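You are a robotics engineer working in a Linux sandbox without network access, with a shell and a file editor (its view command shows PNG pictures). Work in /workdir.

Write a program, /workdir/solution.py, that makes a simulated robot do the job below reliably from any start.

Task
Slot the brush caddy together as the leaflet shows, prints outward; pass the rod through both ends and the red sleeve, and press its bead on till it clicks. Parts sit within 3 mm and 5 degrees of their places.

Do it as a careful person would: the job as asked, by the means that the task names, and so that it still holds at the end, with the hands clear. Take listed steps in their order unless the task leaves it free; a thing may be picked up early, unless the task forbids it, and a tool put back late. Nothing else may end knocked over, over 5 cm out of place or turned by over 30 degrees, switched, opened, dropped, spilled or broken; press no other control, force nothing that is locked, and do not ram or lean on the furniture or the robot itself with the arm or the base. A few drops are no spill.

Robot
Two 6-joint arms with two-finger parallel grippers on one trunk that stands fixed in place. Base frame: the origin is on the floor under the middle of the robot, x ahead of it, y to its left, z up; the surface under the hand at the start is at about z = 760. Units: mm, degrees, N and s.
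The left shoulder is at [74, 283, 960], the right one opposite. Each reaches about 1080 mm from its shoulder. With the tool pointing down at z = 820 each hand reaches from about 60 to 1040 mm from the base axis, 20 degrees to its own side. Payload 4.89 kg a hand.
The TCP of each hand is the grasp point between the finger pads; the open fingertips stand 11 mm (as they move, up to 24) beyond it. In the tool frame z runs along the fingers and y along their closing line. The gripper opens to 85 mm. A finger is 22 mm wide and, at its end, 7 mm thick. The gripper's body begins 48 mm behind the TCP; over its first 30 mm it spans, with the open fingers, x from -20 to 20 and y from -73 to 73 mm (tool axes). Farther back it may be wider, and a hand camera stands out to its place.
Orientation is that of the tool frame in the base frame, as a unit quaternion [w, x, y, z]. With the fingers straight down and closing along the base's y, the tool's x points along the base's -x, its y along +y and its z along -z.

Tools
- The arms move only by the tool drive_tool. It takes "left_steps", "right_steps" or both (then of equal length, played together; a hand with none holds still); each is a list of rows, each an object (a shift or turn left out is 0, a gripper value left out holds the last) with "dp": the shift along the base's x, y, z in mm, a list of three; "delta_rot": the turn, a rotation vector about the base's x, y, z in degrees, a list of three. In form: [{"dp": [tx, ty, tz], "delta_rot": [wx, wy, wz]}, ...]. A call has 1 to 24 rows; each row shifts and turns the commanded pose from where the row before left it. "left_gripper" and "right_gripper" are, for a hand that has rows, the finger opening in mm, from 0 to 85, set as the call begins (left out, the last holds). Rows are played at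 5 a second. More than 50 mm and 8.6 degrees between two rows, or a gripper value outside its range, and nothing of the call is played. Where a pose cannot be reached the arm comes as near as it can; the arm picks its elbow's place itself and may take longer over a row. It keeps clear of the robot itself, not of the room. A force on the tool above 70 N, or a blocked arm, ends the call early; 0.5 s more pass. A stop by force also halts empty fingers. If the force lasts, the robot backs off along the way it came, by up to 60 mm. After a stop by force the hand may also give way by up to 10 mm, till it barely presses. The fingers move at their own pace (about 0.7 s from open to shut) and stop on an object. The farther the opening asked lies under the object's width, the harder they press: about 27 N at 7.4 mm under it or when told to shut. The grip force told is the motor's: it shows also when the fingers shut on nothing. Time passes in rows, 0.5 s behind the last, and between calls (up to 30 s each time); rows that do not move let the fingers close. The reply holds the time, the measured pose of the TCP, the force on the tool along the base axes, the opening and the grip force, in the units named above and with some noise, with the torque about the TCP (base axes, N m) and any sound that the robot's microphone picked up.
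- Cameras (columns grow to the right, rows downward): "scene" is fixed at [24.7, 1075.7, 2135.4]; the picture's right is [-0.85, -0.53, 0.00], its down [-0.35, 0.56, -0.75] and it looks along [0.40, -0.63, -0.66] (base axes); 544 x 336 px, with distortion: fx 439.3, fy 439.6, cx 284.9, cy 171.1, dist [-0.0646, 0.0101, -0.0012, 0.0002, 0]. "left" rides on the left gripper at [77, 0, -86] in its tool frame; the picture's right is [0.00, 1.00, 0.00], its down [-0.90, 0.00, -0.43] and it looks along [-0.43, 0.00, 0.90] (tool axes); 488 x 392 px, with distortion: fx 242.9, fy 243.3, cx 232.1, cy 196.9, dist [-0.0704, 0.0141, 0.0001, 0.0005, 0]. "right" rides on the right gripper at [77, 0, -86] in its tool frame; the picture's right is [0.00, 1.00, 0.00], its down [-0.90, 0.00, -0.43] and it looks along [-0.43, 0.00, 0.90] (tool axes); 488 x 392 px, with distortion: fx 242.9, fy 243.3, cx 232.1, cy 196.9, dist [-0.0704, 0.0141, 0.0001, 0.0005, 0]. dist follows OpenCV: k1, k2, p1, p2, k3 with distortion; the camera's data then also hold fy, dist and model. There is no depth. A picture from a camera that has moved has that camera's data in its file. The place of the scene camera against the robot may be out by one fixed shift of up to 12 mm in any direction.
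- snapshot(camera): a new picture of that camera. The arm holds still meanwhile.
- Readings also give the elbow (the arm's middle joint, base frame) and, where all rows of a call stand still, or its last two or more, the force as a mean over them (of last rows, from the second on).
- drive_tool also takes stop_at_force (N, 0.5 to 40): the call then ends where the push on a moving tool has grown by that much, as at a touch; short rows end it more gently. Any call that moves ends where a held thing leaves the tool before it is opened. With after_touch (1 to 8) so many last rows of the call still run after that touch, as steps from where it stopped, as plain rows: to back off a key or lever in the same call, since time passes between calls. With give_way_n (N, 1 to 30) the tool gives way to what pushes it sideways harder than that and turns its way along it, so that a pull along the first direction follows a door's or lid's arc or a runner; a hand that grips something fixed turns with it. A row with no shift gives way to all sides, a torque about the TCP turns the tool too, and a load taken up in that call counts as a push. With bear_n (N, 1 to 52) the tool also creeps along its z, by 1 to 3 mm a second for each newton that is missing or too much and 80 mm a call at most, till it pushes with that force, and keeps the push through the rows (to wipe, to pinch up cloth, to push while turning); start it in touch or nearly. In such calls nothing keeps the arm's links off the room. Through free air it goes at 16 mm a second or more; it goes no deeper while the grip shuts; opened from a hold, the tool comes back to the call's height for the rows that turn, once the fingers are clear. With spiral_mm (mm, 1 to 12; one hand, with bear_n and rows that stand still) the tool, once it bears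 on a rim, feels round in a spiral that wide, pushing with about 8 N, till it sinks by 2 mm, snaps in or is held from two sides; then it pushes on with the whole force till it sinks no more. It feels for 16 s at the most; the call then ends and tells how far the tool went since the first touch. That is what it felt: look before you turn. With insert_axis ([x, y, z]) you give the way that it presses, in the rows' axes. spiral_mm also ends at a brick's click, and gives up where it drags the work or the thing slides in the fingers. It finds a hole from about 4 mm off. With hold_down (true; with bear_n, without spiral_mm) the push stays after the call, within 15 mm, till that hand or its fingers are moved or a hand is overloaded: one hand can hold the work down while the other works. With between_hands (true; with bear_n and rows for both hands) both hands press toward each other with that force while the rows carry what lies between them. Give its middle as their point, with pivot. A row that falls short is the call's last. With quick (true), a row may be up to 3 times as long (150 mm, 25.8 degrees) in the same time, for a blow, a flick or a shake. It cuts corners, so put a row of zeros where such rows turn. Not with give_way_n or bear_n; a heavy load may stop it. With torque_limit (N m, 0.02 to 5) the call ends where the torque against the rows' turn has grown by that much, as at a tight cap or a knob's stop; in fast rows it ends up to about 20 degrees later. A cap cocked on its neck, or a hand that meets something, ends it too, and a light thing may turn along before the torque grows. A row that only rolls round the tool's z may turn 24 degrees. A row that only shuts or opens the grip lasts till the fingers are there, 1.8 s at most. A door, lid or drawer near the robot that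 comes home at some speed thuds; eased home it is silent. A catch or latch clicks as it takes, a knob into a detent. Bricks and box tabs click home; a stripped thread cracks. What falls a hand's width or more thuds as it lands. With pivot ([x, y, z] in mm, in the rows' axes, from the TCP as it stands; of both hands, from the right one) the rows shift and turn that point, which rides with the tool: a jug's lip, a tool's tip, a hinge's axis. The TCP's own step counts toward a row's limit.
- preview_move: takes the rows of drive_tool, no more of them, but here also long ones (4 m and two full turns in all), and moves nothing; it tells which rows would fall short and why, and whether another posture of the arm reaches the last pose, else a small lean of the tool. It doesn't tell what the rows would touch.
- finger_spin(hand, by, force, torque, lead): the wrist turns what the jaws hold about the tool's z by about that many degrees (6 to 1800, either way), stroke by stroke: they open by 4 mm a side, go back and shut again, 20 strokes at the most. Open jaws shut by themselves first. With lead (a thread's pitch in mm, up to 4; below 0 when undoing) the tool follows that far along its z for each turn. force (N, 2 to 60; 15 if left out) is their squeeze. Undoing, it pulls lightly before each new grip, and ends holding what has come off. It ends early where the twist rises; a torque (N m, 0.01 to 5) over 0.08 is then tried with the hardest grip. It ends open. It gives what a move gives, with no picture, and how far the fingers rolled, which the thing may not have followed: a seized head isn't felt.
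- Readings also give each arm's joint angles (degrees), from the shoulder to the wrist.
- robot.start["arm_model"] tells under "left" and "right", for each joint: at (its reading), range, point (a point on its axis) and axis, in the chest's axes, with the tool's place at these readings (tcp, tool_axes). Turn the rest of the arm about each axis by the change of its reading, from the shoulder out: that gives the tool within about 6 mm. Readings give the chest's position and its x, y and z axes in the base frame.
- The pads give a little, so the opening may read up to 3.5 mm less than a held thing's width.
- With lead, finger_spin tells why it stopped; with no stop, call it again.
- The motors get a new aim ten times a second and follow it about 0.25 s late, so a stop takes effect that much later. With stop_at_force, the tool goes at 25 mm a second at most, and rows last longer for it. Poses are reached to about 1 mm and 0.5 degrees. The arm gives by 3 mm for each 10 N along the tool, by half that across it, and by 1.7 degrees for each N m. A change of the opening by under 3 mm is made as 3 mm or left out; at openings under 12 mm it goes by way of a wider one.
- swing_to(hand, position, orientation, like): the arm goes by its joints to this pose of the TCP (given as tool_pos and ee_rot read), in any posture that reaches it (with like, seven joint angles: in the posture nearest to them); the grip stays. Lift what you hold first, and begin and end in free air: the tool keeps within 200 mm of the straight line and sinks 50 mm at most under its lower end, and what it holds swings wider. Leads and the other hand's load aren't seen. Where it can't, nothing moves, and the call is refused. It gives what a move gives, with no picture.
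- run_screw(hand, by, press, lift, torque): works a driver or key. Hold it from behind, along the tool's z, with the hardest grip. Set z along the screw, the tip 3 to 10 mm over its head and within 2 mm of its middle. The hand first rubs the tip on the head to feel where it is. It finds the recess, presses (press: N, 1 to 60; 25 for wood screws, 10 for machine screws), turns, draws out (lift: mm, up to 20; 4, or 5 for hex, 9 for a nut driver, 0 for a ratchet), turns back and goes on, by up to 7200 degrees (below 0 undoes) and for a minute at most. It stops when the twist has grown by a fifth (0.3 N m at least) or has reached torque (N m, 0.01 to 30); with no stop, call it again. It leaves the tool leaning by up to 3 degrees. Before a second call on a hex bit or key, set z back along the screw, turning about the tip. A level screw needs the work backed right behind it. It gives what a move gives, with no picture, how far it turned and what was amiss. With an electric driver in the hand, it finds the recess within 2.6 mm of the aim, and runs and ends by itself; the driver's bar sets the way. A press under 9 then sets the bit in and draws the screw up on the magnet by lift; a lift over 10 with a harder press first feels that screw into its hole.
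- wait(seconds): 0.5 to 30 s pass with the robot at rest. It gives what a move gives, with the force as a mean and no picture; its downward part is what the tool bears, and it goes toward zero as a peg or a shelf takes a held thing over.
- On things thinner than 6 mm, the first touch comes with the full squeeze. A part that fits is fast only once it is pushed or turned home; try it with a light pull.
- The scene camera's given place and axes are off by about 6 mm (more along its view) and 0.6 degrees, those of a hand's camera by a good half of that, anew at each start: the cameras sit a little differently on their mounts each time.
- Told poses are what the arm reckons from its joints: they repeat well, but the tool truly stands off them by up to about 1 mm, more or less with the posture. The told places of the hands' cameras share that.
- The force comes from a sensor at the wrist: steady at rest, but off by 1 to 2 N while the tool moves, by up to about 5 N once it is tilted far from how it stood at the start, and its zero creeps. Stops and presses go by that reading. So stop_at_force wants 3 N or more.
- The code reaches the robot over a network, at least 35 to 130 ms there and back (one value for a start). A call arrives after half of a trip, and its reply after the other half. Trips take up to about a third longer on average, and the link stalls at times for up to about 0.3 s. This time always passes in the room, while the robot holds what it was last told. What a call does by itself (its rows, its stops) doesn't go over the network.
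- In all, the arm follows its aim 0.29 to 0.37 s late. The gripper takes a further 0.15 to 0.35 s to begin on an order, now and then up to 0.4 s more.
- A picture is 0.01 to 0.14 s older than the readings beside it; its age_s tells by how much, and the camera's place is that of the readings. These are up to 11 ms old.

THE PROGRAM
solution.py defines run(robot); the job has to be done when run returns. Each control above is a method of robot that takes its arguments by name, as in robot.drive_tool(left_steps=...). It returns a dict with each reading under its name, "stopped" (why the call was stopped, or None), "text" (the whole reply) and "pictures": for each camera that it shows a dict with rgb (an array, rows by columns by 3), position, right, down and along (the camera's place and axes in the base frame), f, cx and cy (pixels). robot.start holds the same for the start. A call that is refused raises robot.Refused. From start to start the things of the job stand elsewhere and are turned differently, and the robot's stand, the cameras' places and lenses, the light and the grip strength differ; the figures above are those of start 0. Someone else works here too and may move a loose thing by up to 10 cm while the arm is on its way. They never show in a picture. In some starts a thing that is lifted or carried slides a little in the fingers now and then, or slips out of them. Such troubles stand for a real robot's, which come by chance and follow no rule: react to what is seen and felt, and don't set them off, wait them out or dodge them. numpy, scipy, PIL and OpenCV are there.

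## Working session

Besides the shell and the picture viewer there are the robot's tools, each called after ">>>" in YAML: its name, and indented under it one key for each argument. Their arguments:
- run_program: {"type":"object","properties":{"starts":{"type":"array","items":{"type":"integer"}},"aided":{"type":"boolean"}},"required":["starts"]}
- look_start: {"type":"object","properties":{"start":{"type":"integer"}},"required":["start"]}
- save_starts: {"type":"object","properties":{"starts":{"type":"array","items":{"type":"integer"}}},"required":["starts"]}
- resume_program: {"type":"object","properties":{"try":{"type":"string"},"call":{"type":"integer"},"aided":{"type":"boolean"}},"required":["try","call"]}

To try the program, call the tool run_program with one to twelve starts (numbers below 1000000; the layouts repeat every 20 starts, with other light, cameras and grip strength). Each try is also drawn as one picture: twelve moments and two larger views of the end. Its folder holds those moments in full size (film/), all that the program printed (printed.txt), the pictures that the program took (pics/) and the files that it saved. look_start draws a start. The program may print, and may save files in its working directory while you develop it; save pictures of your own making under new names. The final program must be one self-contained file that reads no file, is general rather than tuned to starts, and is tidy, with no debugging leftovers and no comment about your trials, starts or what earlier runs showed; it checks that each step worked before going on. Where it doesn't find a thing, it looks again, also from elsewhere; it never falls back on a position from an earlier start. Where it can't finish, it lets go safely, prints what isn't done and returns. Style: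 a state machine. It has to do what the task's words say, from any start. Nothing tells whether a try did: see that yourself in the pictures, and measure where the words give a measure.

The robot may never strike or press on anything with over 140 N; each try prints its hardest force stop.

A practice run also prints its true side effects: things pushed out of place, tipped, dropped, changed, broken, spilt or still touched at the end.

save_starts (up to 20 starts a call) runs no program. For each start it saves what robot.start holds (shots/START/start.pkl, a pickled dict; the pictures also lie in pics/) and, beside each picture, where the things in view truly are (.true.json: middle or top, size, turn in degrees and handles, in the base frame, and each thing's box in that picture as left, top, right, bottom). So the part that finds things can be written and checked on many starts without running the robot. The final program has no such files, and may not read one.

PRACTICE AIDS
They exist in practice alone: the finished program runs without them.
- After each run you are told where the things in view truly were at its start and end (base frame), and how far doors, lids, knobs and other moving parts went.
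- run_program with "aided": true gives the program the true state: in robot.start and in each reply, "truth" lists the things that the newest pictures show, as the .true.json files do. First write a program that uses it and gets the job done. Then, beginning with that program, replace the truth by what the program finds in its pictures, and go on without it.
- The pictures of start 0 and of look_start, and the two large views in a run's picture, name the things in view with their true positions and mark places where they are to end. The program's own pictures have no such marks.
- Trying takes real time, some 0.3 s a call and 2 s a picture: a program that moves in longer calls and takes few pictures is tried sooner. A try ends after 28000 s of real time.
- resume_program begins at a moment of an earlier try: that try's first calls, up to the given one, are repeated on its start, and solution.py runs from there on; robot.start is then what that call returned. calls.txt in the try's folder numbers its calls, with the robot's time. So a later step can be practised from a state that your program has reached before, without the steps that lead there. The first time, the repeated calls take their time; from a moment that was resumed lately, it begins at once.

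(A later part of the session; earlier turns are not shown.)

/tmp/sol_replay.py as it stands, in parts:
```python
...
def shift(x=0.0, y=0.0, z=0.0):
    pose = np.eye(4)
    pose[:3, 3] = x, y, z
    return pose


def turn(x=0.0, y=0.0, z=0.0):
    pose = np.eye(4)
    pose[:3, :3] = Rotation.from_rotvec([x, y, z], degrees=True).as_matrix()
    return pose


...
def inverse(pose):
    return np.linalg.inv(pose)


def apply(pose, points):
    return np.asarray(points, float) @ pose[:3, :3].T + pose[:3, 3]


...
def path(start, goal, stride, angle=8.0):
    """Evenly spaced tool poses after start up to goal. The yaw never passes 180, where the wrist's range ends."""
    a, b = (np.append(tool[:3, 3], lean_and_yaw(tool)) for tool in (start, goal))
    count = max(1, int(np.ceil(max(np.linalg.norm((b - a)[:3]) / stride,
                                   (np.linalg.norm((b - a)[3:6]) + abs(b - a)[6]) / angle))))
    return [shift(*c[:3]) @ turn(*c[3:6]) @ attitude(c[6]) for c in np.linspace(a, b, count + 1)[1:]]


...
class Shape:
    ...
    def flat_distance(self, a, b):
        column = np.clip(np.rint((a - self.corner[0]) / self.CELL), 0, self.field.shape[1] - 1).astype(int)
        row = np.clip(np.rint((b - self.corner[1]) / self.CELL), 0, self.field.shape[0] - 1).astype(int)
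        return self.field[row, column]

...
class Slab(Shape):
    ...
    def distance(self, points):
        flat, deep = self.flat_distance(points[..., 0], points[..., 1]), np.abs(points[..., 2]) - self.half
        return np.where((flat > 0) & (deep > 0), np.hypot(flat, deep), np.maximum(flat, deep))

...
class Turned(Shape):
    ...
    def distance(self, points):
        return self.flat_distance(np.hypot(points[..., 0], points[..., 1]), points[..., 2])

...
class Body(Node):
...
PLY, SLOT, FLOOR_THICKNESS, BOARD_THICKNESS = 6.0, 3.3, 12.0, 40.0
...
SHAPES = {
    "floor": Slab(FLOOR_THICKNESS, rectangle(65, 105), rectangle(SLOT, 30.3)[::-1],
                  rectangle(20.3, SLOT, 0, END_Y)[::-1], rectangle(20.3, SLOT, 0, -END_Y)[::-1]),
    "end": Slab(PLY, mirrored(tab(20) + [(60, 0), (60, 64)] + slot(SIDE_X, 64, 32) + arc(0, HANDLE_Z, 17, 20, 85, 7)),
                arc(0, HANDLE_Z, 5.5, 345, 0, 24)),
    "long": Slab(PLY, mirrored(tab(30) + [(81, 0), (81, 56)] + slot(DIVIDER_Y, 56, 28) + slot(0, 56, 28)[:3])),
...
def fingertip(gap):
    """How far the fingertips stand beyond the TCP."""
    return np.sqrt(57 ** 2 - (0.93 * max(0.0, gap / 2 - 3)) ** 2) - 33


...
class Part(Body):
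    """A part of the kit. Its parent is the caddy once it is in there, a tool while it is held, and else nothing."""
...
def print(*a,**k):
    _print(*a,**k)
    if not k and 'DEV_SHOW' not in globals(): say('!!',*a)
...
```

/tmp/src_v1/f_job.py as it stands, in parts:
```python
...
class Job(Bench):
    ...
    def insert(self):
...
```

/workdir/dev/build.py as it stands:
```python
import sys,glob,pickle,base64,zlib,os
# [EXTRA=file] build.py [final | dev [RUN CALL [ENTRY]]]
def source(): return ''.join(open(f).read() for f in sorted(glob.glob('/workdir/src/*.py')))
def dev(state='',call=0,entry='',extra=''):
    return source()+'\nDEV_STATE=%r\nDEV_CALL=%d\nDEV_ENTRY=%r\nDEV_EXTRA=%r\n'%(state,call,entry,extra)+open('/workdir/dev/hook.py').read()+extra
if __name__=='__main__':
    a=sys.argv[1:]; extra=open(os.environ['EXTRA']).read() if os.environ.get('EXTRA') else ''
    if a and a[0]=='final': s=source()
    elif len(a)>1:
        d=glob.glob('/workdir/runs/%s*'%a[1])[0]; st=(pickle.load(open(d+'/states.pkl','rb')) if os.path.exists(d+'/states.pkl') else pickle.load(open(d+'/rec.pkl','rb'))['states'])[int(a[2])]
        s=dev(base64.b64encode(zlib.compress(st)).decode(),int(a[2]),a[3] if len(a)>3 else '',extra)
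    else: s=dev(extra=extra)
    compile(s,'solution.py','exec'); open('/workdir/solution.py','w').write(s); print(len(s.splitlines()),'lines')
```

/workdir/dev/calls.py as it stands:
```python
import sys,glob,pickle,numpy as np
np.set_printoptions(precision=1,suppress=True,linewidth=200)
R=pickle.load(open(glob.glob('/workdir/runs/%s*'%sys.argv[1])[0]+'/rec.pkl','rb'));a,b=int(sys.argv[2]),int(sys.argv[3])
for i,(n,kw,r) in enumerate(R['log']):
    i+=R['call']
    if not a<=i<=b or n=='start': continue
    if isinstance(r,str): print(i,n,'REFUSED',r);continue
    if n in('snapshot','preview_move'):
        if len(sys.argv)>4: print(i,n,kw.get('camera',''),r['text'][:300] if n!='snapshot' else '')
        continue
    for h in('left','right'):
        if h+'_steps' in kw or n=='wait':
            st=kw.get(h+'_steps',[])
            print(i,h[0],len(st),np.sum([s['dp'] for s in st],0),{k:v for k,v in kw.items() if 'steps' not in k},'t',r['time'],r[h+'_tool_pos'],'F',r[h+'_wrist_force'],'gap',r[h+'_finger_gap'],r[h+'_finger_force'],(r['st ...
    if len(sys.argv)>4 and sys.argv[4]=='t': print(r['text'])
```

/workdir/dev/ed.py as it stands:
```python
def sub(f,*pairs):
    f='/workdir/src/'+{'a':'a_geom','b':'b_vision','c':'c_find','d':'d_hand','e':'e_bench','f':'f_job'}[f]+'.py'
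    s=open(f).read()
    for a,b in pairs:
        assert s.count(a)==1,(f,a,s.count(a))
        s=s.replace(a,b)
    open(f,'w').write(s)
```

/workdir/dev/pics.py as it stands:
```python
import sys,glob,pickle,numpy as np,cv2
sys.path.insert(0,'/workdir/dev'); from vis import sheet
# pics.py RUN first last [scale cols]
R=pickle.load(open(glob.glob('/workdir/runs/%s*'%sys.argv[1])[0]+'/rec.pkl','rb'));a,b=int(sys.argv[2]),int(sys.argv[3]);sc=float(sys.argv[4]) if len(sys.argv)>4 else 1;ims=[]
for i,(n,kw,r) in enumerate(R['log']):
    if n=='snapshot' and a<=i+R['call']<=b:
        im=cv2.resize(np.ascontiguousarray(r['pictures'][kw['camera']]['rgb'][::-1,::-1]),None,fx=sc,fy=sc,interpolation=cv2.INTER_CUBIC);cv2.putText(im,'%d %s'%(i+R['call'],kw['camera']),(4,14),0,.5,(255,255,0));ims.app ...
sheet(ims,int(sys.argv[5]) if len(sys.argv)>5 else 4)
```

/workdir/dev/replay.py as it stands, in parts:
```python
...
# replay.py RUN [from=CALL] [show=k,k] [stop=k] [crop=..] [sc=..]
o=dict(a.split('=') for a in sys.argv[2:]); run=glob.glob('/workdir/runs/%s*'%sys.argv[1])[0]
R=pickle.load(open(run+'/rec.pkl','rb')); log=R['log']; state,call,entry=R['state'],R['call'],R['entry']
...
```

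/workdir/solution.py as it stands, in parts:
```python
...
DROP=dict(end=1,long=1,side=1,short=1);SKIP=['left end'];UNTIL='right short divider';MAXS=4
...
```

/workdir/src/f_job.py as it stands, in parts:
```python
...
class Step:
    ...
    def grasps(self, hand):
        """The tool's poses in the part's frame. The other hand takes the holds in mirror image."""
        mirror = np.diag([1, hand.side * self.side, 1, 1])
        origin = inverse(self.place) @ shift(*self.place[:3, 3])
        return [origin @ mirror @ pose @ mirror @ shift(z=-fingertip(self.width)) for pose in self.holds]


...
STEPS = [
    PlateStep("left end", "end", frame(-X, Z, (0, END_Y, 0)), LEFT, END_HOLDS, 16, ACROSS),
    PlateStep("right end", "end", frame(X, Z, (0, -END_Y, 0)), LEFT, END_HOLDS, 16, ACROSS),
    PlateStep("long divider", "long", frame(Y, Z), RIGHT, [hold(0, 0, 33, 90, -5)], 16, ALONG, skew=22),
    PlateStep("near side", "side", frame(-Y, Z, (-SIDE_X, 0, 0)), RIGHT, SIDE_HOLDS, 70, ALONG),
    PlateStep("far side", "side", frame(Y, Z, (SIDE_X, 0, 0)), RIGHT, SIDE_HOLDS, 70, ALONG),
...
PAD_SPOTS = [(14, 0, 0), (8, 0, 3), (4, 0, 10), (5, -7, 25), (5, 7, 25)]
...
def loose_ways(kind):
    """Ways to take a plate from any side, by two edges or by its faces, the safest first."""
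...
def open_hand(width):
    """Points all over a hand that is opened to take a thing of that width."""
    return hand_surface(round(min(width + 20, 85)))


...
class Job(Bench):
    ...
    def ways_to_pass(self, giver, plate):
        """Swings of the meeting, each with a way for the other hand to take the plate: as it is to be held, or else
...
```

```bash
cd /workdir && cp -r src /tmp/src_c8a; for s in 2 8; do echo "== $s"; grep -E "^\[|!!|GRIP|stopped" runs/035_start$s/log.txt | cut -c1-170 | grep -vE "^\[(line_up|insert|check)" | head -70; done
```

```text
== 2
[find_floor] left end #0 t=0 cpu=1
[calibrate] left end #3 t=6 cpu=1
[search] left end #39 t=53 cpu=2
[pick] left end #91 t=122 cpu=33
   GRIP left 6.0 tips [  0. 108.   0.] dir [-0. -1.  0.] lean [ 0.  0. -0. 90.] gap 6.0
!! Setback in LINE_UP_PLATE (left end): the end is not to be seen where it should be
[put_back] left end #109 t=177 cpu=39
[search] left end #118 t=203 cpu=39
[pick] left end #171 t=275 cpu=48
   GRIP left 6.0 tips [  0. 108.   0.] dir [-0. -1.  0.] lean [ 0.  2. -0. 90.] gap 6.0
[pick] right end #200 t=318 cpu=51
   GRIP left 6.0 tips [  0. 108.   0.] dir [ 0. -1.  0.] lean [ -0.  -0.   0. -90.] gap 6.0
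!! DROP end [ 75. 181. 225.] #213
!! Setback in LINE_UP_PLATE (right end): the end slipped out of the left hand
[search] right end #216 t=342 cpu=54
[pick] right end #269 t=414 cpu=67
   GRIP left 6.0 tips [-27.  72.   0.] dir [ 0.26 -0.97  0.  ] lean [  7. -48.   0. -70.] gap 6.0
[hand_over] right end #283 t=450 cpu=72
   GRIP right 6.0 tips [16. 83. -0.] dir [-0.97  0.26 -0.  ] lean [61. -0.  0. 90.] gap 6.0
[hand_over] right end #299 t=480 cpu=75
   GRIP left 6.0 tips [  0. 108.   0.] dir [ 0. -1.  0.] lean [-54.  -0.   0. -90.] gap 6.0
[pick] long divider #333 t=527 cpu=78
   GRIP right 6.0 tips [ 0. 33.  0.] dir [-0.09 -1.   -0.  ] lean [-5. -0.  0. 90.] gap 6.0
!! DROP long [  1. -58. 196.] #346
!! Setback in LINE_UP_PLATE (long divider): the long slipped out of the right hand
[search] long divider #349 t=552 cpu=81
[pick] long divider #405 t=630 cpu=90
   GRIP right 67 tips [17. 22. -8.] dir [ 0.  0. -1.] lean [  0.  10.  -0. 126.] gap 66.8
[hand_over] long divider #414 t=653 cpu=92
   GRIP left 67 tips [-10.  22.   4.] dir [0.87 0.   0.5 ] lean [-60.  -1.   0. -89.] gap 66.8
[hand_over] long divider #428 t=680 cpu=95
   GRIP right 67 tips [10. 22.  4.] dir [-0.87  0.    0.5 ] lean [60. -1.  0. 89.] gap 66.8
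[hand_over] long divider #457 t=743 cpu=100
   GRIP left 67 tips [-10.  22.   4.] dir [0.87 0.   0.5 ] lean [-60.   0.   0.  90.] gap 66.8
[hand_over] long divider #488 t=798 cpu=105
   GRIP right 67 tips [10. 22.  4.] dir [-0.87  0.    0.5 ] lean [60. -1.  0. 89.] gap 66.8
[hand_over] long divider #518 t=867 cpu=111
!! Setback in HAND_OVER (long divider): the long does not come into the right hold
[put_back] long divider #518 t=867 cpu=111
[search] long divider #526 t=891 cpu=111
[pick] long divider #580 t=966 cpu=121
   GRIP left 67 tips [-17.  22.  -4.] dir [ 0.  0. -1.] lean [ -0.   0.   0. -91.] gap 67.2
[hand_over] long divider #591 t=992 cpu=123
   GRIP right 67 tips [10. 22.  4.] dir [-0.87  0.    0.5 ] lean [ 62.  -0.   0. -91.] gap 66.8
[hand_over] long divider #606 t=1025 cpu=128
   GRIP left 67 tips [-10.  22.   4.] dir [0.87 0.   0.5 ] lean [-58.   1.   0.  90.] gap 66.8
[hand_over] long divider #637 t=1081 cpu=134
   GRIP right 67 tips [10. 22.  4.] dir [-0.87  0.    0.5 ] lean [60. -0.  0. 90.] gap 66.8
[hand_over] long divider #667 t=1149 cpu=139
   GRIP left 67 tips [-10.  22.   4.] dir [0.87 0.   0.5 ] lean [-63.   0.   0.  90.] gap 66.8
[hand_over] long divider #698 t=1205 cpu=145
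!! Setback in HAND_OVER (long divider): the long does not come into the right hold
[put_back] long divider #698 t=1205 cpu=145
   #704 stopped: stopped in row 10 (left hand): the arm was blocked (forearm on something outside); the commanded pose is now the measured one
[search] long divider #706 t=1230 cpu=145
[pick] long divider #758 t=1302 cpu=155
   GRIP right 67 tips [-17.  22.  -4.] dir [ 0.  0. -1.] lean [ 0. -0.  0. 90.] gap 67.2
[hand_over] long divider #766 t=1324 cpu=157
   GRIP left 67 tips [10. 22. -4.] dir [-0.87  0.   -0.5 ] lean [-30.   1.   0.  90.] gap 66.8
[hand_over] long divider #781 t=1352 cpu=161
   GRIP right 67 tips [-10.  22.  -4.] dir [ 0.87  0.   -0.5 ] lean [63. -1.  0. 89.] gap 66.8
[hand_over] long divider #811 t=1421 cpu=168
   GRIP left 67 tips [10. 22. -4.] dir [-0.87  0.   -0.5 ] lean [-62.   1.   0.  90.] gap 66.8
[hand_over] long divider #842 t=1477 cpu=174
   GRIP right 67 tips [-10.  22.  -4.] dir [ 0.87  0.   -0.5 ] lean [60.  0. -0. 90.] gap 66.8
[hand_over] long divider #872 t=1547 cpu=180
!! Setback in HAND_OVER (long divider): the long does not come into the right hold
[leave] long divider #872 t=1547 cpu=180
!! Not done: long divider, near side, far side, left short divider, middle short divider, right short divider, sleeve, rod, bead
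!! END #882 t=1576 cpu=180
== 8
[find_floor] left end #0 t=0 cpu=1
[calibrate] left end #3 t=3 cpu=1
[search] left end #39 t=50 cpu=2
[pick] left end #91 t=119 cpu=34
   GRIP left 6.0 tips [  0. 108.   0.] dir [-0. -1.  0.] lean [ 0.  0. -0. 90.] gap 6.1
[pick] right end #120 t=187 cpu=37
   GRIP left 6.0 tips [  0. 108.   0.] dir [ 0. -1.  0.] lean [ -0.  -0.   0. -90.] gap 6.1
!! DROP end [ 27.  12. 226.] #133
!! Setback in LINE_UP_PLATE (right end): the end slipped out of the left hand
[search] right end #136 t=213 cpu=39
[pick] right end #189 t=283 cpu=49
   GRIP right 71 tips [ 0. 88.  4.] dir [0. 0. 1.] lean [-1. -0.  0. 65.] gap 72.4
[hand_over] right end #197 t=305 cpu=50
   GRIP left 6.0 tips [  0. 108.   0.] dir [ 0. -1.  0.] lean [ -40.  -22.    0. -150.] gap 6.1
[pick] long divider #232 t=357 cpu=54
   GRIP right 6.0 tips [ 0. 33.  0.] dir [-0.09 -1.   -0.  ] lean [-5. -0.  0. 90.] gap 6.1
!! DROP long [   2. -115.  197.] #245
!! Setback in LINE_UP_PLATE (long divider): the long slipped out of the right hand
[search] long divider #248 t=383 cpu=56
[pick] long divider #304 t=460 cpu=66
   GRIP right 6.0 tips [23.  8. -0.] dir [ 0.  1. -0.] lean [ -1. -19.   0.  87.] gap 6.1
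[hand_over] long divider #314 t=487 cpu=69
   GRIP left 67 tips [-10.  22.   4.] dir [0.87 0.   0.5 ] lean [-45.   0.   0.  -0.] gap 66.9
[hand_over] long divider #329 t=520 cpu=75
   GRIP right 67 tips [10. 22.  4.] dir [-0.87  0.    0.5 ] lean [60. -0.  0. 90.] gap 66.9
[hand_over] long divider #361 t=592 cpu=82
   GRIP left 67 tips [-10.  22.   4.] dir [0.87 0.   0.5 ] lean [-60.  -0.   0.  90.] gap 66.9
[hand_over] long divider #392 t=647 cpu=87
   GRIP right 67 tips [10. 22.  4.] dir [-0.87  0.    0.5 ] lean [60.  0. -0. 90.] gap 66.9
[hand_over] long divider #422 t=716 cpu=92
!! Setback in HAND_OVER (long divider): the long does not come into the right hold
[put_back] long divider #422 t=716 cpu=92
[search] long divider #429 t=737 cpu=92
[pick] long divider #483 t=812 cpu=101
   GRIP right 6.0 tips [ 0. 33.  0.] dir [-0.09 -1.   -0.  ] lean [-5. -6.  0. 88.] gap 6.8
!! Setback in LINE_UP_PLATE (long divider): the long is not to be seen where it should be
[put_back] long divider #500 t=848 cpu=109
[search] long divider #505 t=862 cpu=110
[pick] long divider #560 t=938 cpu=119
   GRIP right 6.0 tips [ 0. 33.  0.] dir [-0.09 -1.   -0.  ] lean [  4.   2.  -0. -69.] gap 6.1
[pick] near side #589 t=989 cpu=125
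   GRIP right 6.0 tips [ 0. 36.  0.] dir [-0. -1. -0.] lean [-0.  0.  0. 90.] gap 6.1
!! DROP side [  -5. -104.  196.] #602
!! Setback in LINE_UP_PLATE (near side): the side slipped out of the right hand
[search] near side #605 t=1016 cpu=129
[pick] near side #660 t=1092 cpu=140
   GRIP right 6.0 tips [ 0. 36.  0.] dir [-0. -1. -0.] lean [-1. -0.  0. 90.] gap 6.1
[pick] far side #688 t=1146 cpu=146
!! Setback in PICK (far side): the side is not to be seen where it should be
[search] far side #695 t=1161 cpu=149
[pick] far side #750 t=1238 cpu=161
   GRIP right 6.0 tips [ 0. 36.  0.] dir [ 0. -1.  0.] lean [  0.   0.  -0. -90.] gap 6.1
!! DROP side [ 30.   0. 194.] #761
!! Setback in LINE_UP_PLATE (far side): the side slipped out of the right hand
[search] far side #764 t=1271 cpu=165
!! The side is no longer in its place.
[pick] near side #819 t=1346 cpu=185
   GRIP left 64 tips [ 2. 32. -8.] dir [ 0.26  0.   -0.97] lean [ 9. 15. -0. 37.] gap 64.0
[hand_over] near side #830 t=1382 cpu=187
   GRIP right 64 tips [-15.  32.   4.] dir [0.87 0.   0.5 ] lean [53. -0.  0. 90.] gap 64.0
[hand_over] near side #844 t=1410 cpu=190
   GRIP left 6.0 tips [ 0. 50.  0.] dir [ 0. -1. -0.] lean [-45.  -1.   0. 120.] gap 6.1
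!! Setback in LINE_UP_PLATE (near side): the left hand has no clear way
!! Setback in LINE_UP_PLATE (near side): the left hand has no clear way
!! Setback in LINE_UP_PLATE (near side): the left hand has no clear way
[leave] near side #859 t=1434 cpu=203
!! Not done: near side, far side, left short divider, middle short divider, right short divider, sleeve, rod, bead
!! END #867 t=1467 cpu=203
```

View /workdir/runs/035_start8/film.png

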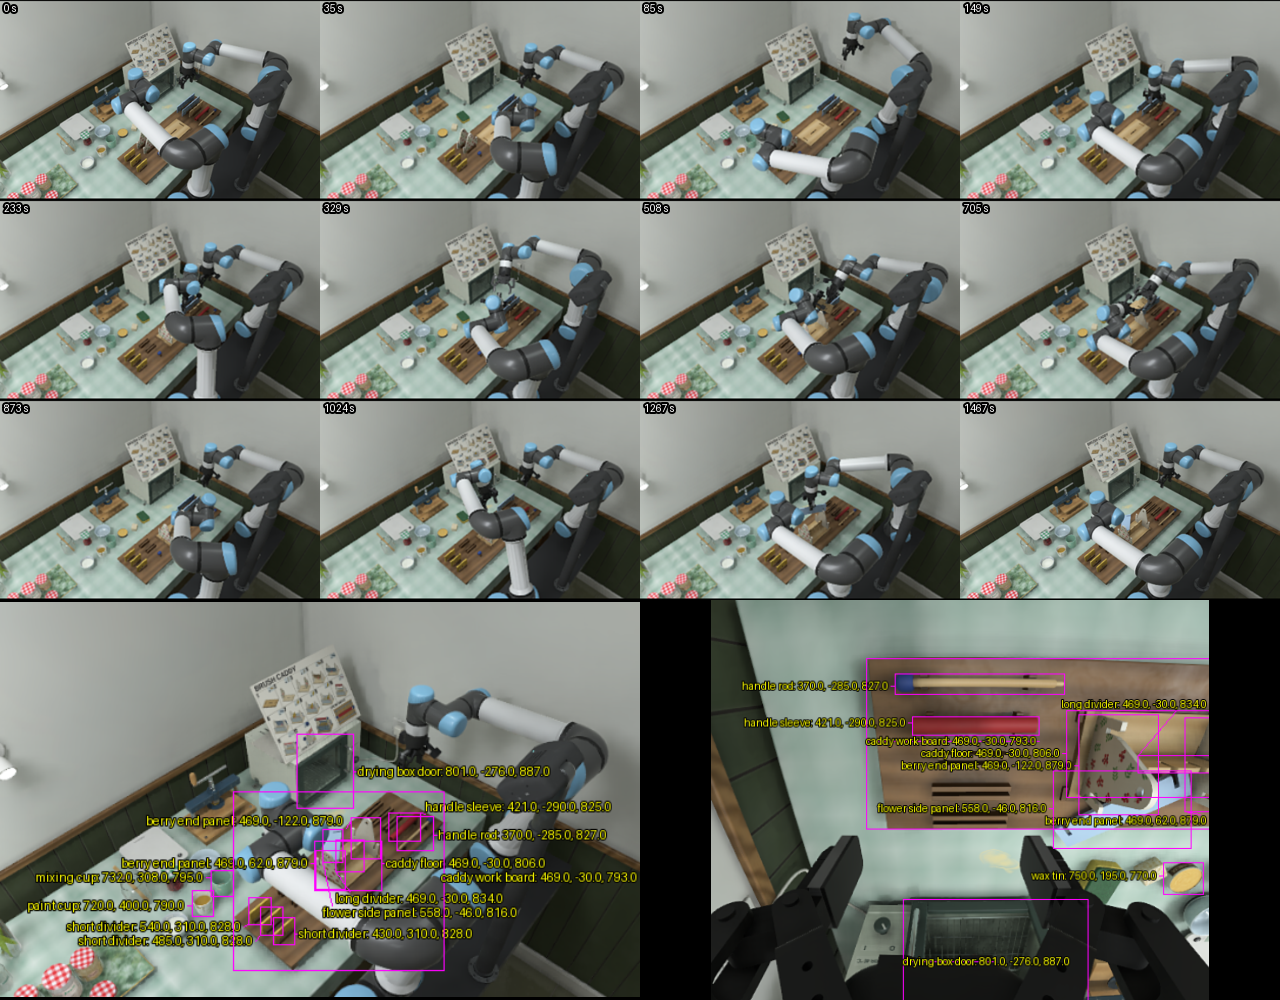

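```bash
cd /workdir && awk '/#589 /,0' runs/035_start8/log.txt | cut -c1-220 | head -120
```

```text
   L #589 long d[-0.3 -0.  -0.4] r[-0.1  0.1  0.1] 0.88  (M67 0.94/684 0.77/383 | M68 0.94/684 0.77/383)
[pick] near side #589 t=989 cpu=125
   L #595 side d[-0.1  0.6  0.3] r[ 0.1 -0.1  0.2] 0.97  (M69 0.97/611 | M70 0.98/622)
   feel #597 right [ -0.1   0.  -50. ] 6N left 0.6 F[ 0.2 -0.5 -0.6]
   GRIP right 6.0 tips [ 0. 36.  0.] dir [-0. -1. -0.] lean [-0.  0.  0. 90.] gap 6.1
[line_up_plate] near side #600 t=1007 cpu=126
!! DROP side [  -5. -104.  196.] #602
   #605 heard: thud
!! Setback in LINE_UP_PLATE (near side): the side slipped out of the right hand
[search] near side #605 t=1016 cpu=129
   M71 #660  | floor 0.88/5393
   F side 0.87 0.79 [ 105.1 -259.7   19.5] y [0. 0. 1.] z [-1.  0.  0.]
[pick] near side #660 t=1092 cpu=140
   L #664 side d[-0.3  1.5 -0.1] r[ 0.3 -0.2  0.9] 0.97  (M72 0.96/774 | M73 0.97/735)
   feel #666 right [ -0.   0. -50.] 6N left -0.1 F[-0.1  0.  -1.6]
   GRIP right 6.0 tips [ 0. 36.  0.] dir [-0. -1. -0.] lean [-1. -0.  0. 90.] gap 6.1
[line_up_plate] near side #669 t=1115 cpu=140
   feel #672 right [ -0.   -0.  -86.7] 10N left -0.1 F[-0.4 -0.1 -1. ]
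   M74 #675  | floor 0.72/510
   L #676 side d[ 0.5 -0.6 -0.1] r[-0.1 -0.1 -0.9] 0.94  (M75 0.97/576 0.91/606 | M76 0.97/576 0.91/606)
   L #679 side d[-0.   0.1  0. ] r[-0. -0.  0.] 0.94  (M77 0.97/576 0.93/682 | M78 0.97/576 0.93/682)
[insert_plate] near side #680 t=1133 cpu=145
   feel #682 right [ -0.  -0. -71.] 7N left 1.1 F[-0.6 -0.4  2.7]
[check_plate] near side #684 t=1145 cpu=145
   L #688 side d[-0.2  0.2 -0. ] r[ 0.1 -0.2 -0.1] 0.95  (M79 0.98/824 0.92/598 | M80 0.98/824 0.92/598)
[pick] far side #688 t=1146 cpu=146
   L #695 side d[ 1.2 -5.7 -5.5] r[-1.6 -0.2  2. ] 0.54  (M81 0.42/614 | M82 0.43/620 | ..16.. | M96 0.51/576)
!! Setback in PICK (far side): the side is not to be seen where it should be
[search] far side #695 t=1161 cpu=149
   M97 #750  | floor 0.87/5063
   F side 0.89 0.92 [-45.    0.5  32.1] y [ 0. -0.  1.] z [-1.    0.01  0.  ]
[pick] far side #750 t=1238 cpu=161
   L #754 side d[ 0.3  0.8 -0. ] r[-0.  -0.  -0.3] 0.97  (M98 0.97/588 | M99 0.97/589)
   feel #756 right [ -0.1   0.  -50. ] 6N left 0.3 F[ 0.1 -0.7 -0.9]
   GRIP right 6.0 tips [ 0. 36.  0.] dir [ 0. -1.  0.] lean [  0.   0.  -0. -90.] gap 6.1
[line_up_plate] far side #759 t=1260 cpu=162
!! DROP side [ 30.   0. 194.] #761
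!! Setback in LINE_UP_PLATE (far side): the side slipped out of the right hand
[search] far side #764 t=1271 cpu=165
   M100 #819  | floor 0.80/5151
!! The side is no longer in its place.
   F side 0.40 0.92 0.81 [42.8  1.2 35.9] y [-0.56  0.78  0.29] z [0.46 0.   0.89]
   F side 0.31 0.80 0.92 [42.8  1.1 35.9] y [-0.56  0.78  0.29] z [0.46 0.   0.89]
[pick] near side #819 t=1346 cpu=185
   L #825 side d[ 0.1 -0.3  0.3] r[0.2 0.1 0. ] 0.94  (M101 0.95/888 | M102 0.95/884)
   feel #827 left [ -8.4  11.6 -47.9] 6N left 0.3 F[ 0.3 -0.1  0.5]
   GRIP left 64 tips [ 2. 32. -8.] dir [ 0.26  0.   -0.97] lean [ 9. 15. -0. 37.] gap 64.0
[hand_over] near side #830 t=1382 cpu=187
   L #836 side d[0.3 0.3 0.5] r[ 0.3 -0.1  0. ] 0.82  (M103 0.83/599 | M104 0.83/599)
   feel #838 right [ -0.1  39.7 -30.4] 6N left 0.4 F[-1.2  1.2  0.8]
   GRIP right 64 tips [-15.  32.   4.] dir [0.87 0.   0.5 ] lean [53. -0.  0. 90.] gap 64.0
[hand_over] near side #844 t=1410 cpu=190
   L #851 side d[0.3 0.1 0.2] r[-0.5 -0.1 -0.4] 0.91  (M105 0.92/451 | M106 0.92/453)
   feel #853 left [ -0.  -35.4 -35.3] 6N left -0.0 F[-1.2  0.2 -1.9]
   GRIP left 6.0 tips [ 0. 50.  0.] dir [ 0. -1. -0.] lean [-45.  -1.   0. 120.] gap 6.1
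[line_up_plate] near side #859 t=1434 cpu=191
!! Setback in LINE_UP_PLATE (near side): the left hand has no clear way
[line_up_plate] near side #859 t=1434 cpu=195
!! Setback in LINE_UP_PLATE (near side): the left hand has no clear way
[line_up_plate] near side #859 t=1434 cpu=199
!! Setback in LINE_UP_PLATE (near side): the left hand has no clear way
[leave] near side #859 t=1434 cpu=203
   feel #863 left [  -0.    -0.  -401.7] 4N left 222.0 F[-0.7  0.7 -1.7]
!! Not done: near side, far side, left short divider, middle short divider, right short divider, sleeve, rod, bead
!! END #867 t=1467 cpu=203
```

```bash
cd /workdir && for d in runs/*; do if [ -f $d/printed.txt ]; then f=$(grep -c "DROP\|FAULT" $d/printed.txt); x=$(grep -c "forced\|_drive0" $d/solution.py); s=$(grep -i "setback" $d/printed.txt | head -2 | cut -c1-110 | tr '\n' '|'); echo "$(basename $d) forced=$x $s"; fi; done | awk '{ if ($2=="forced=0") print }' | cut -c1-250
```

```text
002_start0 forced=0 
003_start0 forced=0 
004_start0 forced=0 
005_start0 forced=0 
006_start0 forced=0 
007_start1 forced=0 
008_start1 forced=0     raise Setback(f"the fingers met something above the {part.kind}")|<run_path>.Setback: the fingers met something above the end|
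009_start1 forced=0 
010_start1 forced=0     raise Setback(f"the {hand.name} hand has no clear way")|<run_path>.Setback: the left hand has no clear way|
011_start1 forced=0 
012_start1 forced=0 
013_start0 forced=0 SETBACK in take_bead the fingers missed the bead [-54.25 204.38  30.99] [ -19.32 -300.01  260.07]|
013_start10 forced=0 
013_start13 forced=0 
013_start17 forced=0 SETBACK in carry the left hand has no clear way [ 79.78 205.05 173.67] [ -21.49 -300.34  259.72]|
013_start2 forced=0 SETBACK in take_bead the fingers missed the bead [-54.44 204.53  31.3 ] [ -21.04 -300.35  259.49]|
013_start3 forced=0 SETBACK in offer_bead the right hand did not get there: stopped in row 19 (right hand): the force on the tool |
013_start4 forced=0 
013_start5 forced=0 
013_start6 forced=0 
013_start7 forced=0 
013_start8 forced=0 
013_start9 forced=0 
014_start1 forced=0 
014_start12 forced=0 
014_start16 forced=0 
014_start3 forced=0 
014_start5 forced=0 
014_start8 forced=0 
015_start0 forced=0 
015_start17 forced=0 
016_start0 forced=0 Setback in PRESS_BEAD (bead): it does not go onto the tip|
016_start17 forced=0 
021_start19 forced=0 Setback in PICK (bead): the bead lies where the fingers cannot get at it|Setback in PICK (bead): the bead lies where the fingers cannot get at it|
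022_start19 forced=0 
023_start23 forced=0 
023_start24 forced=0 
023_start26 forced=0 Setback in FIND_HOLE (bead): the bead is not to be seen where it should be|Setback in PICK (bead): the bead has not come between the fingers|
023_start31 forced=0 Setback in CHECK_PLATE (right short divider): it does not sit right|Setback in CHECK_ROD (rod): the rod is not in its place|
023_start33 forced=0 Setback in INSERT_PLATE (far side): it does not go in|
023_start34 forced=0 
023_start35 forced=0 
023_start38 forced=0 
024_start26 forced=0 
024_start29 forced=0 
024_start31 forced=0 
024_start34 forced=0 
024_start37 forced=0 
024_start40 forced=0 
027_start43 forced=0 Setback in PICK (right short divider): the short lies where the fingers cannot get at it|Setback in PICK (right short divider): the short lies where the fingers cannot get at it|
028_start43 forced=0 
029_start44 forced=0 
029_start45 forced=0 
029_start47 forced=0 Setback in LINE_UP_PLATE (right end): the end slipped out of the left hand|Setback in HAND_OVER (right end): the end cannot be passed on|
029_start48 forced=0 
029_start50 forced=0 Setback in LINE_UP_PLATE (left short divider): the short slipped out of the left hand|Setback in PICK (right short divider): the short lies where the fingers cannot get at it|
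029_start51 forced=0 
030_start47 forced=0 
030_start50 forced=0 Setback in PICK (left end): the end slipped out of the left hand|Setback in PICK (long divider): the long slipped out of the right hand|
031_start47 forced=0 Setback in HAND_OVER (right end): the end cannot be passed on|
032_start50 forced=0 Setback in PICK (right short divider): the short lies where the fingers cannot get at it|
033_start47 forced=0 Setback in PICK (right end): the right hand did not get there: out of reach|Setback in PICK (right end): the right hand did not get there: out of reach|
034_start50 forced=0 Setback in HAND_OVER (right short divider): the short cannot be passed on|
```

```bash
cd /workdir && cat dev/ed.py && PYTHONPATH=dev python - <<'E'
from ed import sub
sub('f',
('''# Where a plate can be pinched by two edges: x and y midway between them, the closing line's angle from x, the width
EDGE_PINCHES = {
    "end": [(0, 88, 0, 71), (-55, 32, 90, 64), (55, 32, 90, 64)],
    "long": [(x, 28, 90, 56) for x in (-76, -62, 62, 76)] + [(x, 22.5, 90, 67) for x in (-17, 17)],
    "side": [(x, 32, 90, 64) for x in (-99, -66, -44, -22, 0, 22, 44, 66, 99)],
    "short": [(x, 28, 90, 56) for x in (-36, -24, -14, 14, 24, 36)] + [(0, y, 0, 82) for y in (8, 28, 48)],
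}''','''# Where a plate can be pinched by two edges: x and y midway between them, the closing line's angle from x, the width,
# and the flaw that this counts as
EDGE_PINCHES = {
    "end": [(x, 32, 90, 64, 0) for x in (-55, 55)] + [(0, 88, 0, 71, 60)],
    "long": [(x, 28, 90, 56, 0) for x in (-76, -62, 62, 76)] + [(x, 22.5, 90, 67, 30) for x in (-17, 17)],
    "side": [(x, 32, 90, 64, 15 * (abs(x) < 40)) for x in (-99, -66, -44, -22, 0, 22, 44, 66, 99)],
    "short": [(x, 28, 90, 56, 0) for x in (-36, -24, -14, 14, 24, 36)] + [(0, y, 0, 82, 25) for y in (8, 28, 48)],
}'''),
('''    pinches = [(shift(x, y) @ turn(z=angle - 90), width) for x, y, angle, width in EDGE_PINCHES[kind]]
    pinches += [(shift(*spot) @ turn(x=90), PLY) for spot in rim - 5 * normals if shape.flat_distance(*spot) < -4]
''','''    pinches = [(shift(x, y) @ turn(z=angle - 90), *rest) for x, y, angle, *rest in EDGE_PINCHES[kind]]
    pinches += [(shift(*spot) @ turn(x=90), PLY, 0) for spot in rim - 5 * normals if shape.flat_distance(*spot) < -4]
'''),
('''                flaw + 0.2 * np.linalg.norm(pinch[:3, 3] - shape.middle) + 25 * (width > 78))
            for (pinch, width), roll, (depth, aside, flaw) in product(pinches, rolls, PAD_SPOTS)]''',
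'''                flaw + pad_flaw + 0.2 * np.linalg.norm(pinch[:3, 3] - shape.middle))
            for (pinch, width, flaw), roll, (depth, aside, pad_flaw) in product(pinches, rolls, PAD_SPOTS)]'''),
('''def can_pass(held, way):
    """Whether a part that one hand holds leaves room for the other hand, roughly square to it, to take it that way."""
    taking = inverse(held.symmetry @ held.grasp) @ way.symmetry @ way.grasp
    if abs(taking[2, 2]) > 0.6:
        return False
    return all(Body(shape, pose).distance(apply(taking @ shift(z=-back), open_hand(way.width))).min() > 4
''','''def can_pass(held, way, room, squareness):
    """Whether a part that one hand holds leaves that room for the other hand to take it that way, from within so
    many degrees of square to the first."""
    taking = inverse(held.symmetry @ held.grasp) @ way.symmetry @ way.grasp
    if abs(taking[2, 2]) > np.sin(np.radians(squareness)):
        return False
    return all(Body(shape, pose).distance(apply(taking @ shift(z=-back), open_hand(way.width))).min() > room
'''),
('''if can_pass(held, way)))
        between = (way for way in loose_ways(plate.kind)
                   if can_pass(held, way) and any(can_pass(way, back) for back in wanted)
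''','''if can_pass(held, way, 3, 37)))
        between = (way for way in loose_ways(plate.kind)
                   if can_pass(held, way, 6, 32) and any(can_pass(way, back, 8, 22) for back in wanted)
'''))
E
cat > /tmp/chain.py <<'E'
import sys,time; sys.path.insert(0,'/workdir/dev'); import build
G={'__name__':'s'}; exec(build.source(),G); globals().update({k:v for k,v in G.items() if k[:2]!='__'})
rng=np.random.default_rng(1)
class H: pass
L,R=H(),H(); L.side,R.side=1,-1; L.partner,R.partner=R,L
job=Job.__new__(Job)
for step in [STEPS[i] for i in (0,2,3,5,6)]:
    job.step=step; ws=[w for w in loose_ways(step.kind) if SHAPES[step.kind].distance(apply(w.grasp,open_hand(w.width))).min()>1.5]
    res=Counter(); t=time.time(); bad=[]
    for i in rng.choice(len(ws),60):
        way=ws[i]; giver=L if rng.random()<.5 else R; tr=[]
        for n in range(1,6):
            g=way.symmetry@way.grasp@shift(*rng.normal(size=3)*[1,.2,1])@turn(*rng.normal(size=3)*[.5,2,.5])
            giver.gap=way.width; p=Part(step.kind,inverse(g)); tr.append((way.width,apply(g,fingertip(way.width)*Z).round().tolist(),g[:3,2].round(1).tolist()))
            nx=next(job.ways_to_pass(giver,p),None)
            if nx is None: n='none%d'%n; bad.append(tr); break
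            way=nx[1]; giver=giver.partner
            if any(np.allclose(way.grasp,x) for x in step.grasps(giver)): break
        res[n]+=1
    print(step.name,len(ws),dict(res),'%.1fs'%((time.time()-t)/60)); 
    for b in bad[:4]: print('   ',b)
E
OMP_NUM_THREADS=1 python /tmp/chain.py
```

```text
def sub(f,*pairs):
    f='/workdir/src/'+{'a':'a_geom','b':'b_vision','c':'c_find','d':'d_hand','e':'e_bench','f':'f_job'}[f]+'.py'
    s=open(f).read()
    for a,b in pairs:
        assert s.count(a)==1,(f,a,s.count(a))
        s=s.replace(a,b)
    open(f,'w').write(s)
left end 12430 {2: 45, 1: 15} 1.2s
long divider 8994 {2: 37, 1: 23} 1.2s
near side 8864 {2: 41, 1: 19} 1.1s
left short divider 6580 {1: 34, 2: 26} 0.3s
middle short divider 6580 {2: 37, 1: 22, 'none1': 1} 0.6s
    [(6.0, [38.0, 48.0, -0.0], [0.9, -0.5, -0.0])]
```

```bash
cd /workdir && grep -E "^\[|!!|GRIP|stopped| F " runs/035_start1/log.txt | cut -c1-170 | tail -32; echo; grep -E "^\[|!!|GRIP|stopped| F " runs/035_start3/log.txt | cut -c1-170 | tail -32
```

```text
[pick] right end #120 t=195 cpu=37
   GRIP left 6.0 tips [  0. 108.   0.] dir [ 0. -1.  0.] lean [ -0.  -0.   0. -90.] gap 5.9
[line_up_plate] right end #131 t=213 cpu=38
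!! DROP end [ 68. 155. 225.] #133
!! Setback in LINE_UP_PLATE (right end): the end slipped out of the left hand
[search] right end #136 t=221 cpu=39
   F end 0.78 [ 48.6 138.4  67.6] y [-0.06  0.    1.  ] z [-0.96 -0.27 -0.06]
[pick] right end #189 t=295 cpu=49
   GRIP left 6.0 tips [  0. 108.   0.] dir [ 0. -1.  0.] lean [ -1.  -3.   0. -74.] gap 5.9
[line_up_plate] right end #200 t=318 cpu=49
[insert_plate] right end #212 t=337 cpu=53
[check_plate] right end #215 t=343 cpu=53
[pick] long divider #219 t=345 cpu=53
   GRIP right 6.0 tips [ 0. 33.  0.] dir [-0.09 -1.   -0.  ] lean [-5. -0.  0. 90.] gap 5.9
[line_up_plate] long divider #230 t=364 cpu=54
!! DROP long [   4. -173.  196.] #232
!! Setback in LINE_UP_PLATE (long divider): the long slipped out of the right hand
[search] long divider #235 t=371 cpu=56
   F long 0.62 0.87 0.57 [  28.7 -269.3   30.3] y [-0.77  0.   -0.64] z [ 0.64 -0.   -0.77]
[pick] long divider #291 t=451 cpu=66
!! Setback in PICK (long divider): the long lies where the fingers cannot get at it
[search] long divider #293 t=485 cpu=110
   F long 0.61 0.88 0.58 [  28.8 -269.3   30.4] y [-0.77  0.   -0.63] z [-0.63  0.    0.77]
[pick] long divider #343 t=575 cpu=120
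!! Setback in PICK (long divider): the long lies where the fingers cannot get at it
[search] long divider #345 t=607 cpu=162
   F long 0.62 0.89 0.49 [  28.8 -269.4   30.3] y [-0.77  0.   -0.64] z [ 0.64 -0.   -0.77]
[pick] long divider #395 t=697 cpu=171
!! Setback in PICK (long divider): the long lies where the fingers cannot get at it
[leave] long divider #397 t=729 cpu=213
!! Not done: long divider, near side, far side, left short divider, middle short divider, right short divider, sleeve, rod, bead
!! END #397 t=729 cpu=213

[check_plate] left end #116 t=182 cpu=35
[pick] right end #120 t=184 cpu=36
   GRIP left 6.0 tips [  0. 108.   0.] dir [ 0. -1.  0.] lean [ -0.   0.   0. -91.] gap 6.0
[line_up_plate] right end #131 t=201 cpu=36
!! DROP end [ 73. 182. 226.] #133
!! Setback in LINE_UP_PLATE (right end): the end slipped out of the left hand
[search] right end #136 t=208 cpu=39
   F end 0.23 0.82 [ 34.4 119.6  43.5] y [-0.64 -0.35  0.68] z [-0.61 -0.3  -0.73]
[pick] right end #189 t=278 cpu=51
   GRIP left 71 tips [ 0. 92.  8.] dir [ 0.   -0.5   0.87] lean [-5. 12.  0. 27.] gap 70.7
[hand_over] right end #203 t=317 cpu=55
!! Setback in HAND_OVER (right end): the end is not to be seen where it should be
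[put_back] right end #218 t=336 cpu=61
[search] right end #226 t=362 cpu=62
!! The end is no longer in its place.
   F end 0.74 [-5.5 15.2  6.6] y [ 0.64  0.77 -0.03] z [-0.05  0.01 -1.  ]
   F end 0.64 0.64 0.46 0.46 0.48 0.28 0.33 0.27 [ 4.  92.7 71.9] y [ 0.05 -0.    1.  ] z [ 0.18  0.98 -0.01]
[pick] left end #280 t=433 cpu=81
   GRIP left 64 tips [55. 32.  8.] dir [0. 0. 1.] lean [  1.   3.  -0. -40.] gap 64.4
[hand_over] left end #291 t=468 cpu=82
   GRIP right 6.0 tips [  0. 108.   0.] dir [-0. -1.  0.] lean [  38.   23.   -0. -151.] gap 6.0
[line_up_plate] left end #309 t=501 cpu=85
!! Setback in LINE_UP_PLATE (left end): the right hand has no clear way
[line_up_plate] left end #309 t=501 cpu=92
!! Setback in LINE_UP_PLATE (left end): the right hand has no clear way
[line_up_plate] left end #309 t=501 cpu=99
!! Setback in LINE_UP_PLATE (left end): the right hand has no clear way
[line_up_plate] left end #309 t=501 cpu=105
!! Setback in LINE_UP_PLATE (left end): the right hand has no clear way
[leave] left end #309 t=501 cpu=112
!! Not done: left end, right end, long divider, near side, far side, left short divider, middle short divider, right short divider, sleeve, rod, bead
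!! END #319 t=553 cpu=113
```

```bash
cd /workdir && python dev/pics.py 035_start1 270 291 1 3
```

```text
(no output)
```

View /tmp/a.png

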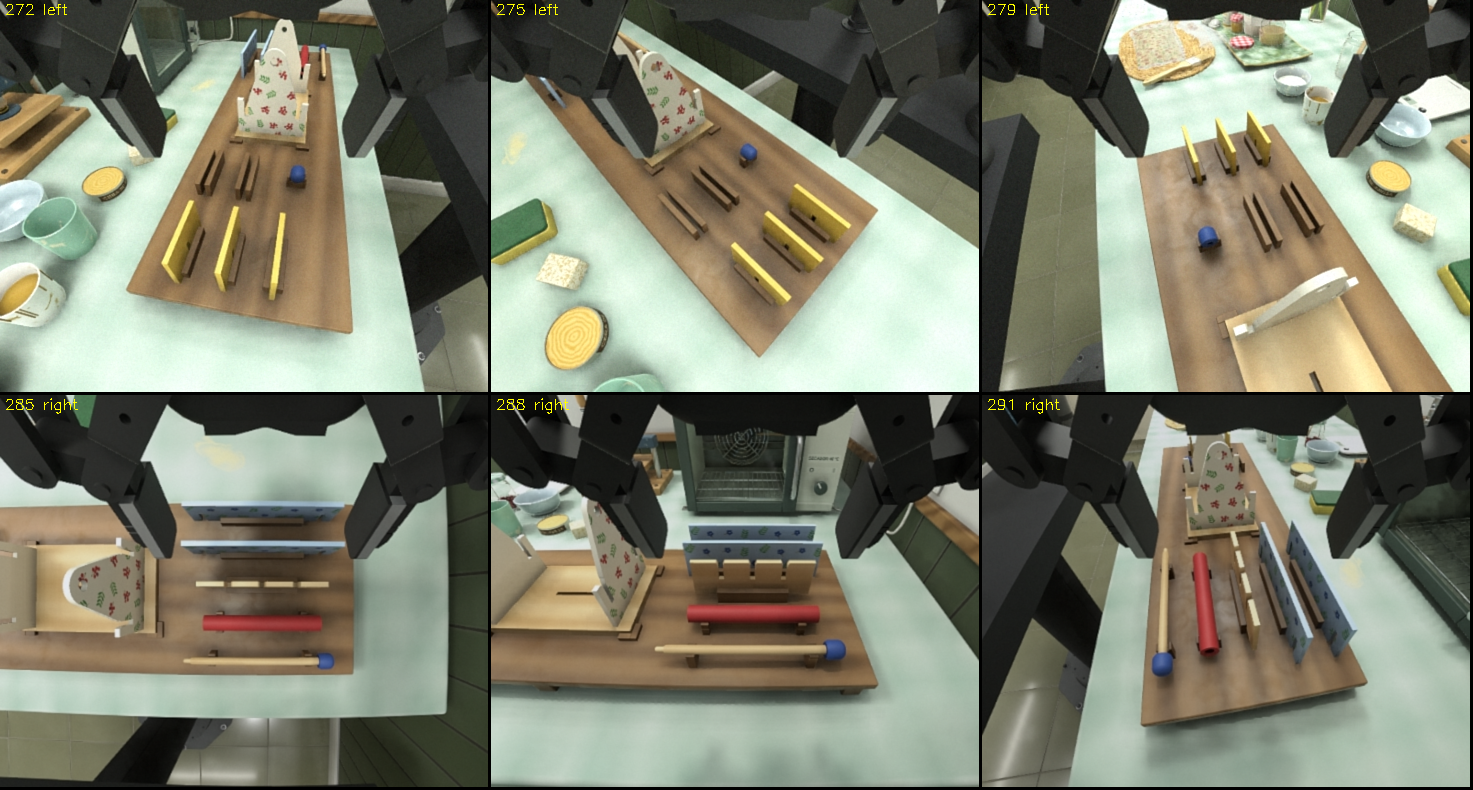

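```bash
cd /workdir && python -c "
import glob; print(glob.glob('/workdir/runs/035_start1*'))"; sed -i "s#glob.glob('/workdir/runs/%s\*'%sys.argv\[1\])\[0\]#sorted(glob.glob('/workdir/runs/%s*'%sys.argv[1]))[0]#" dev/pics.py dev/calls.py dev/replay.py; sed -i "s#glob.glob('/workdir/runs/%s\*'%a\[1\])\[0\]#sorted(glob.glob('/workdir/runs/%s*'%a[1]))[0]#" dev/build.py; grep -c sorted dev/pics.py dev/calls.py dev/replay.py dev/build.py; python dev/pics.py 035_start1 274 291 1 3
```

```text
['/workdir/runs/035_start10', '/workdir/runs/035_start1']
dev/pics.py:1
dev/calls.py:1
dev/replay.py:1
dev/build.py:2
```

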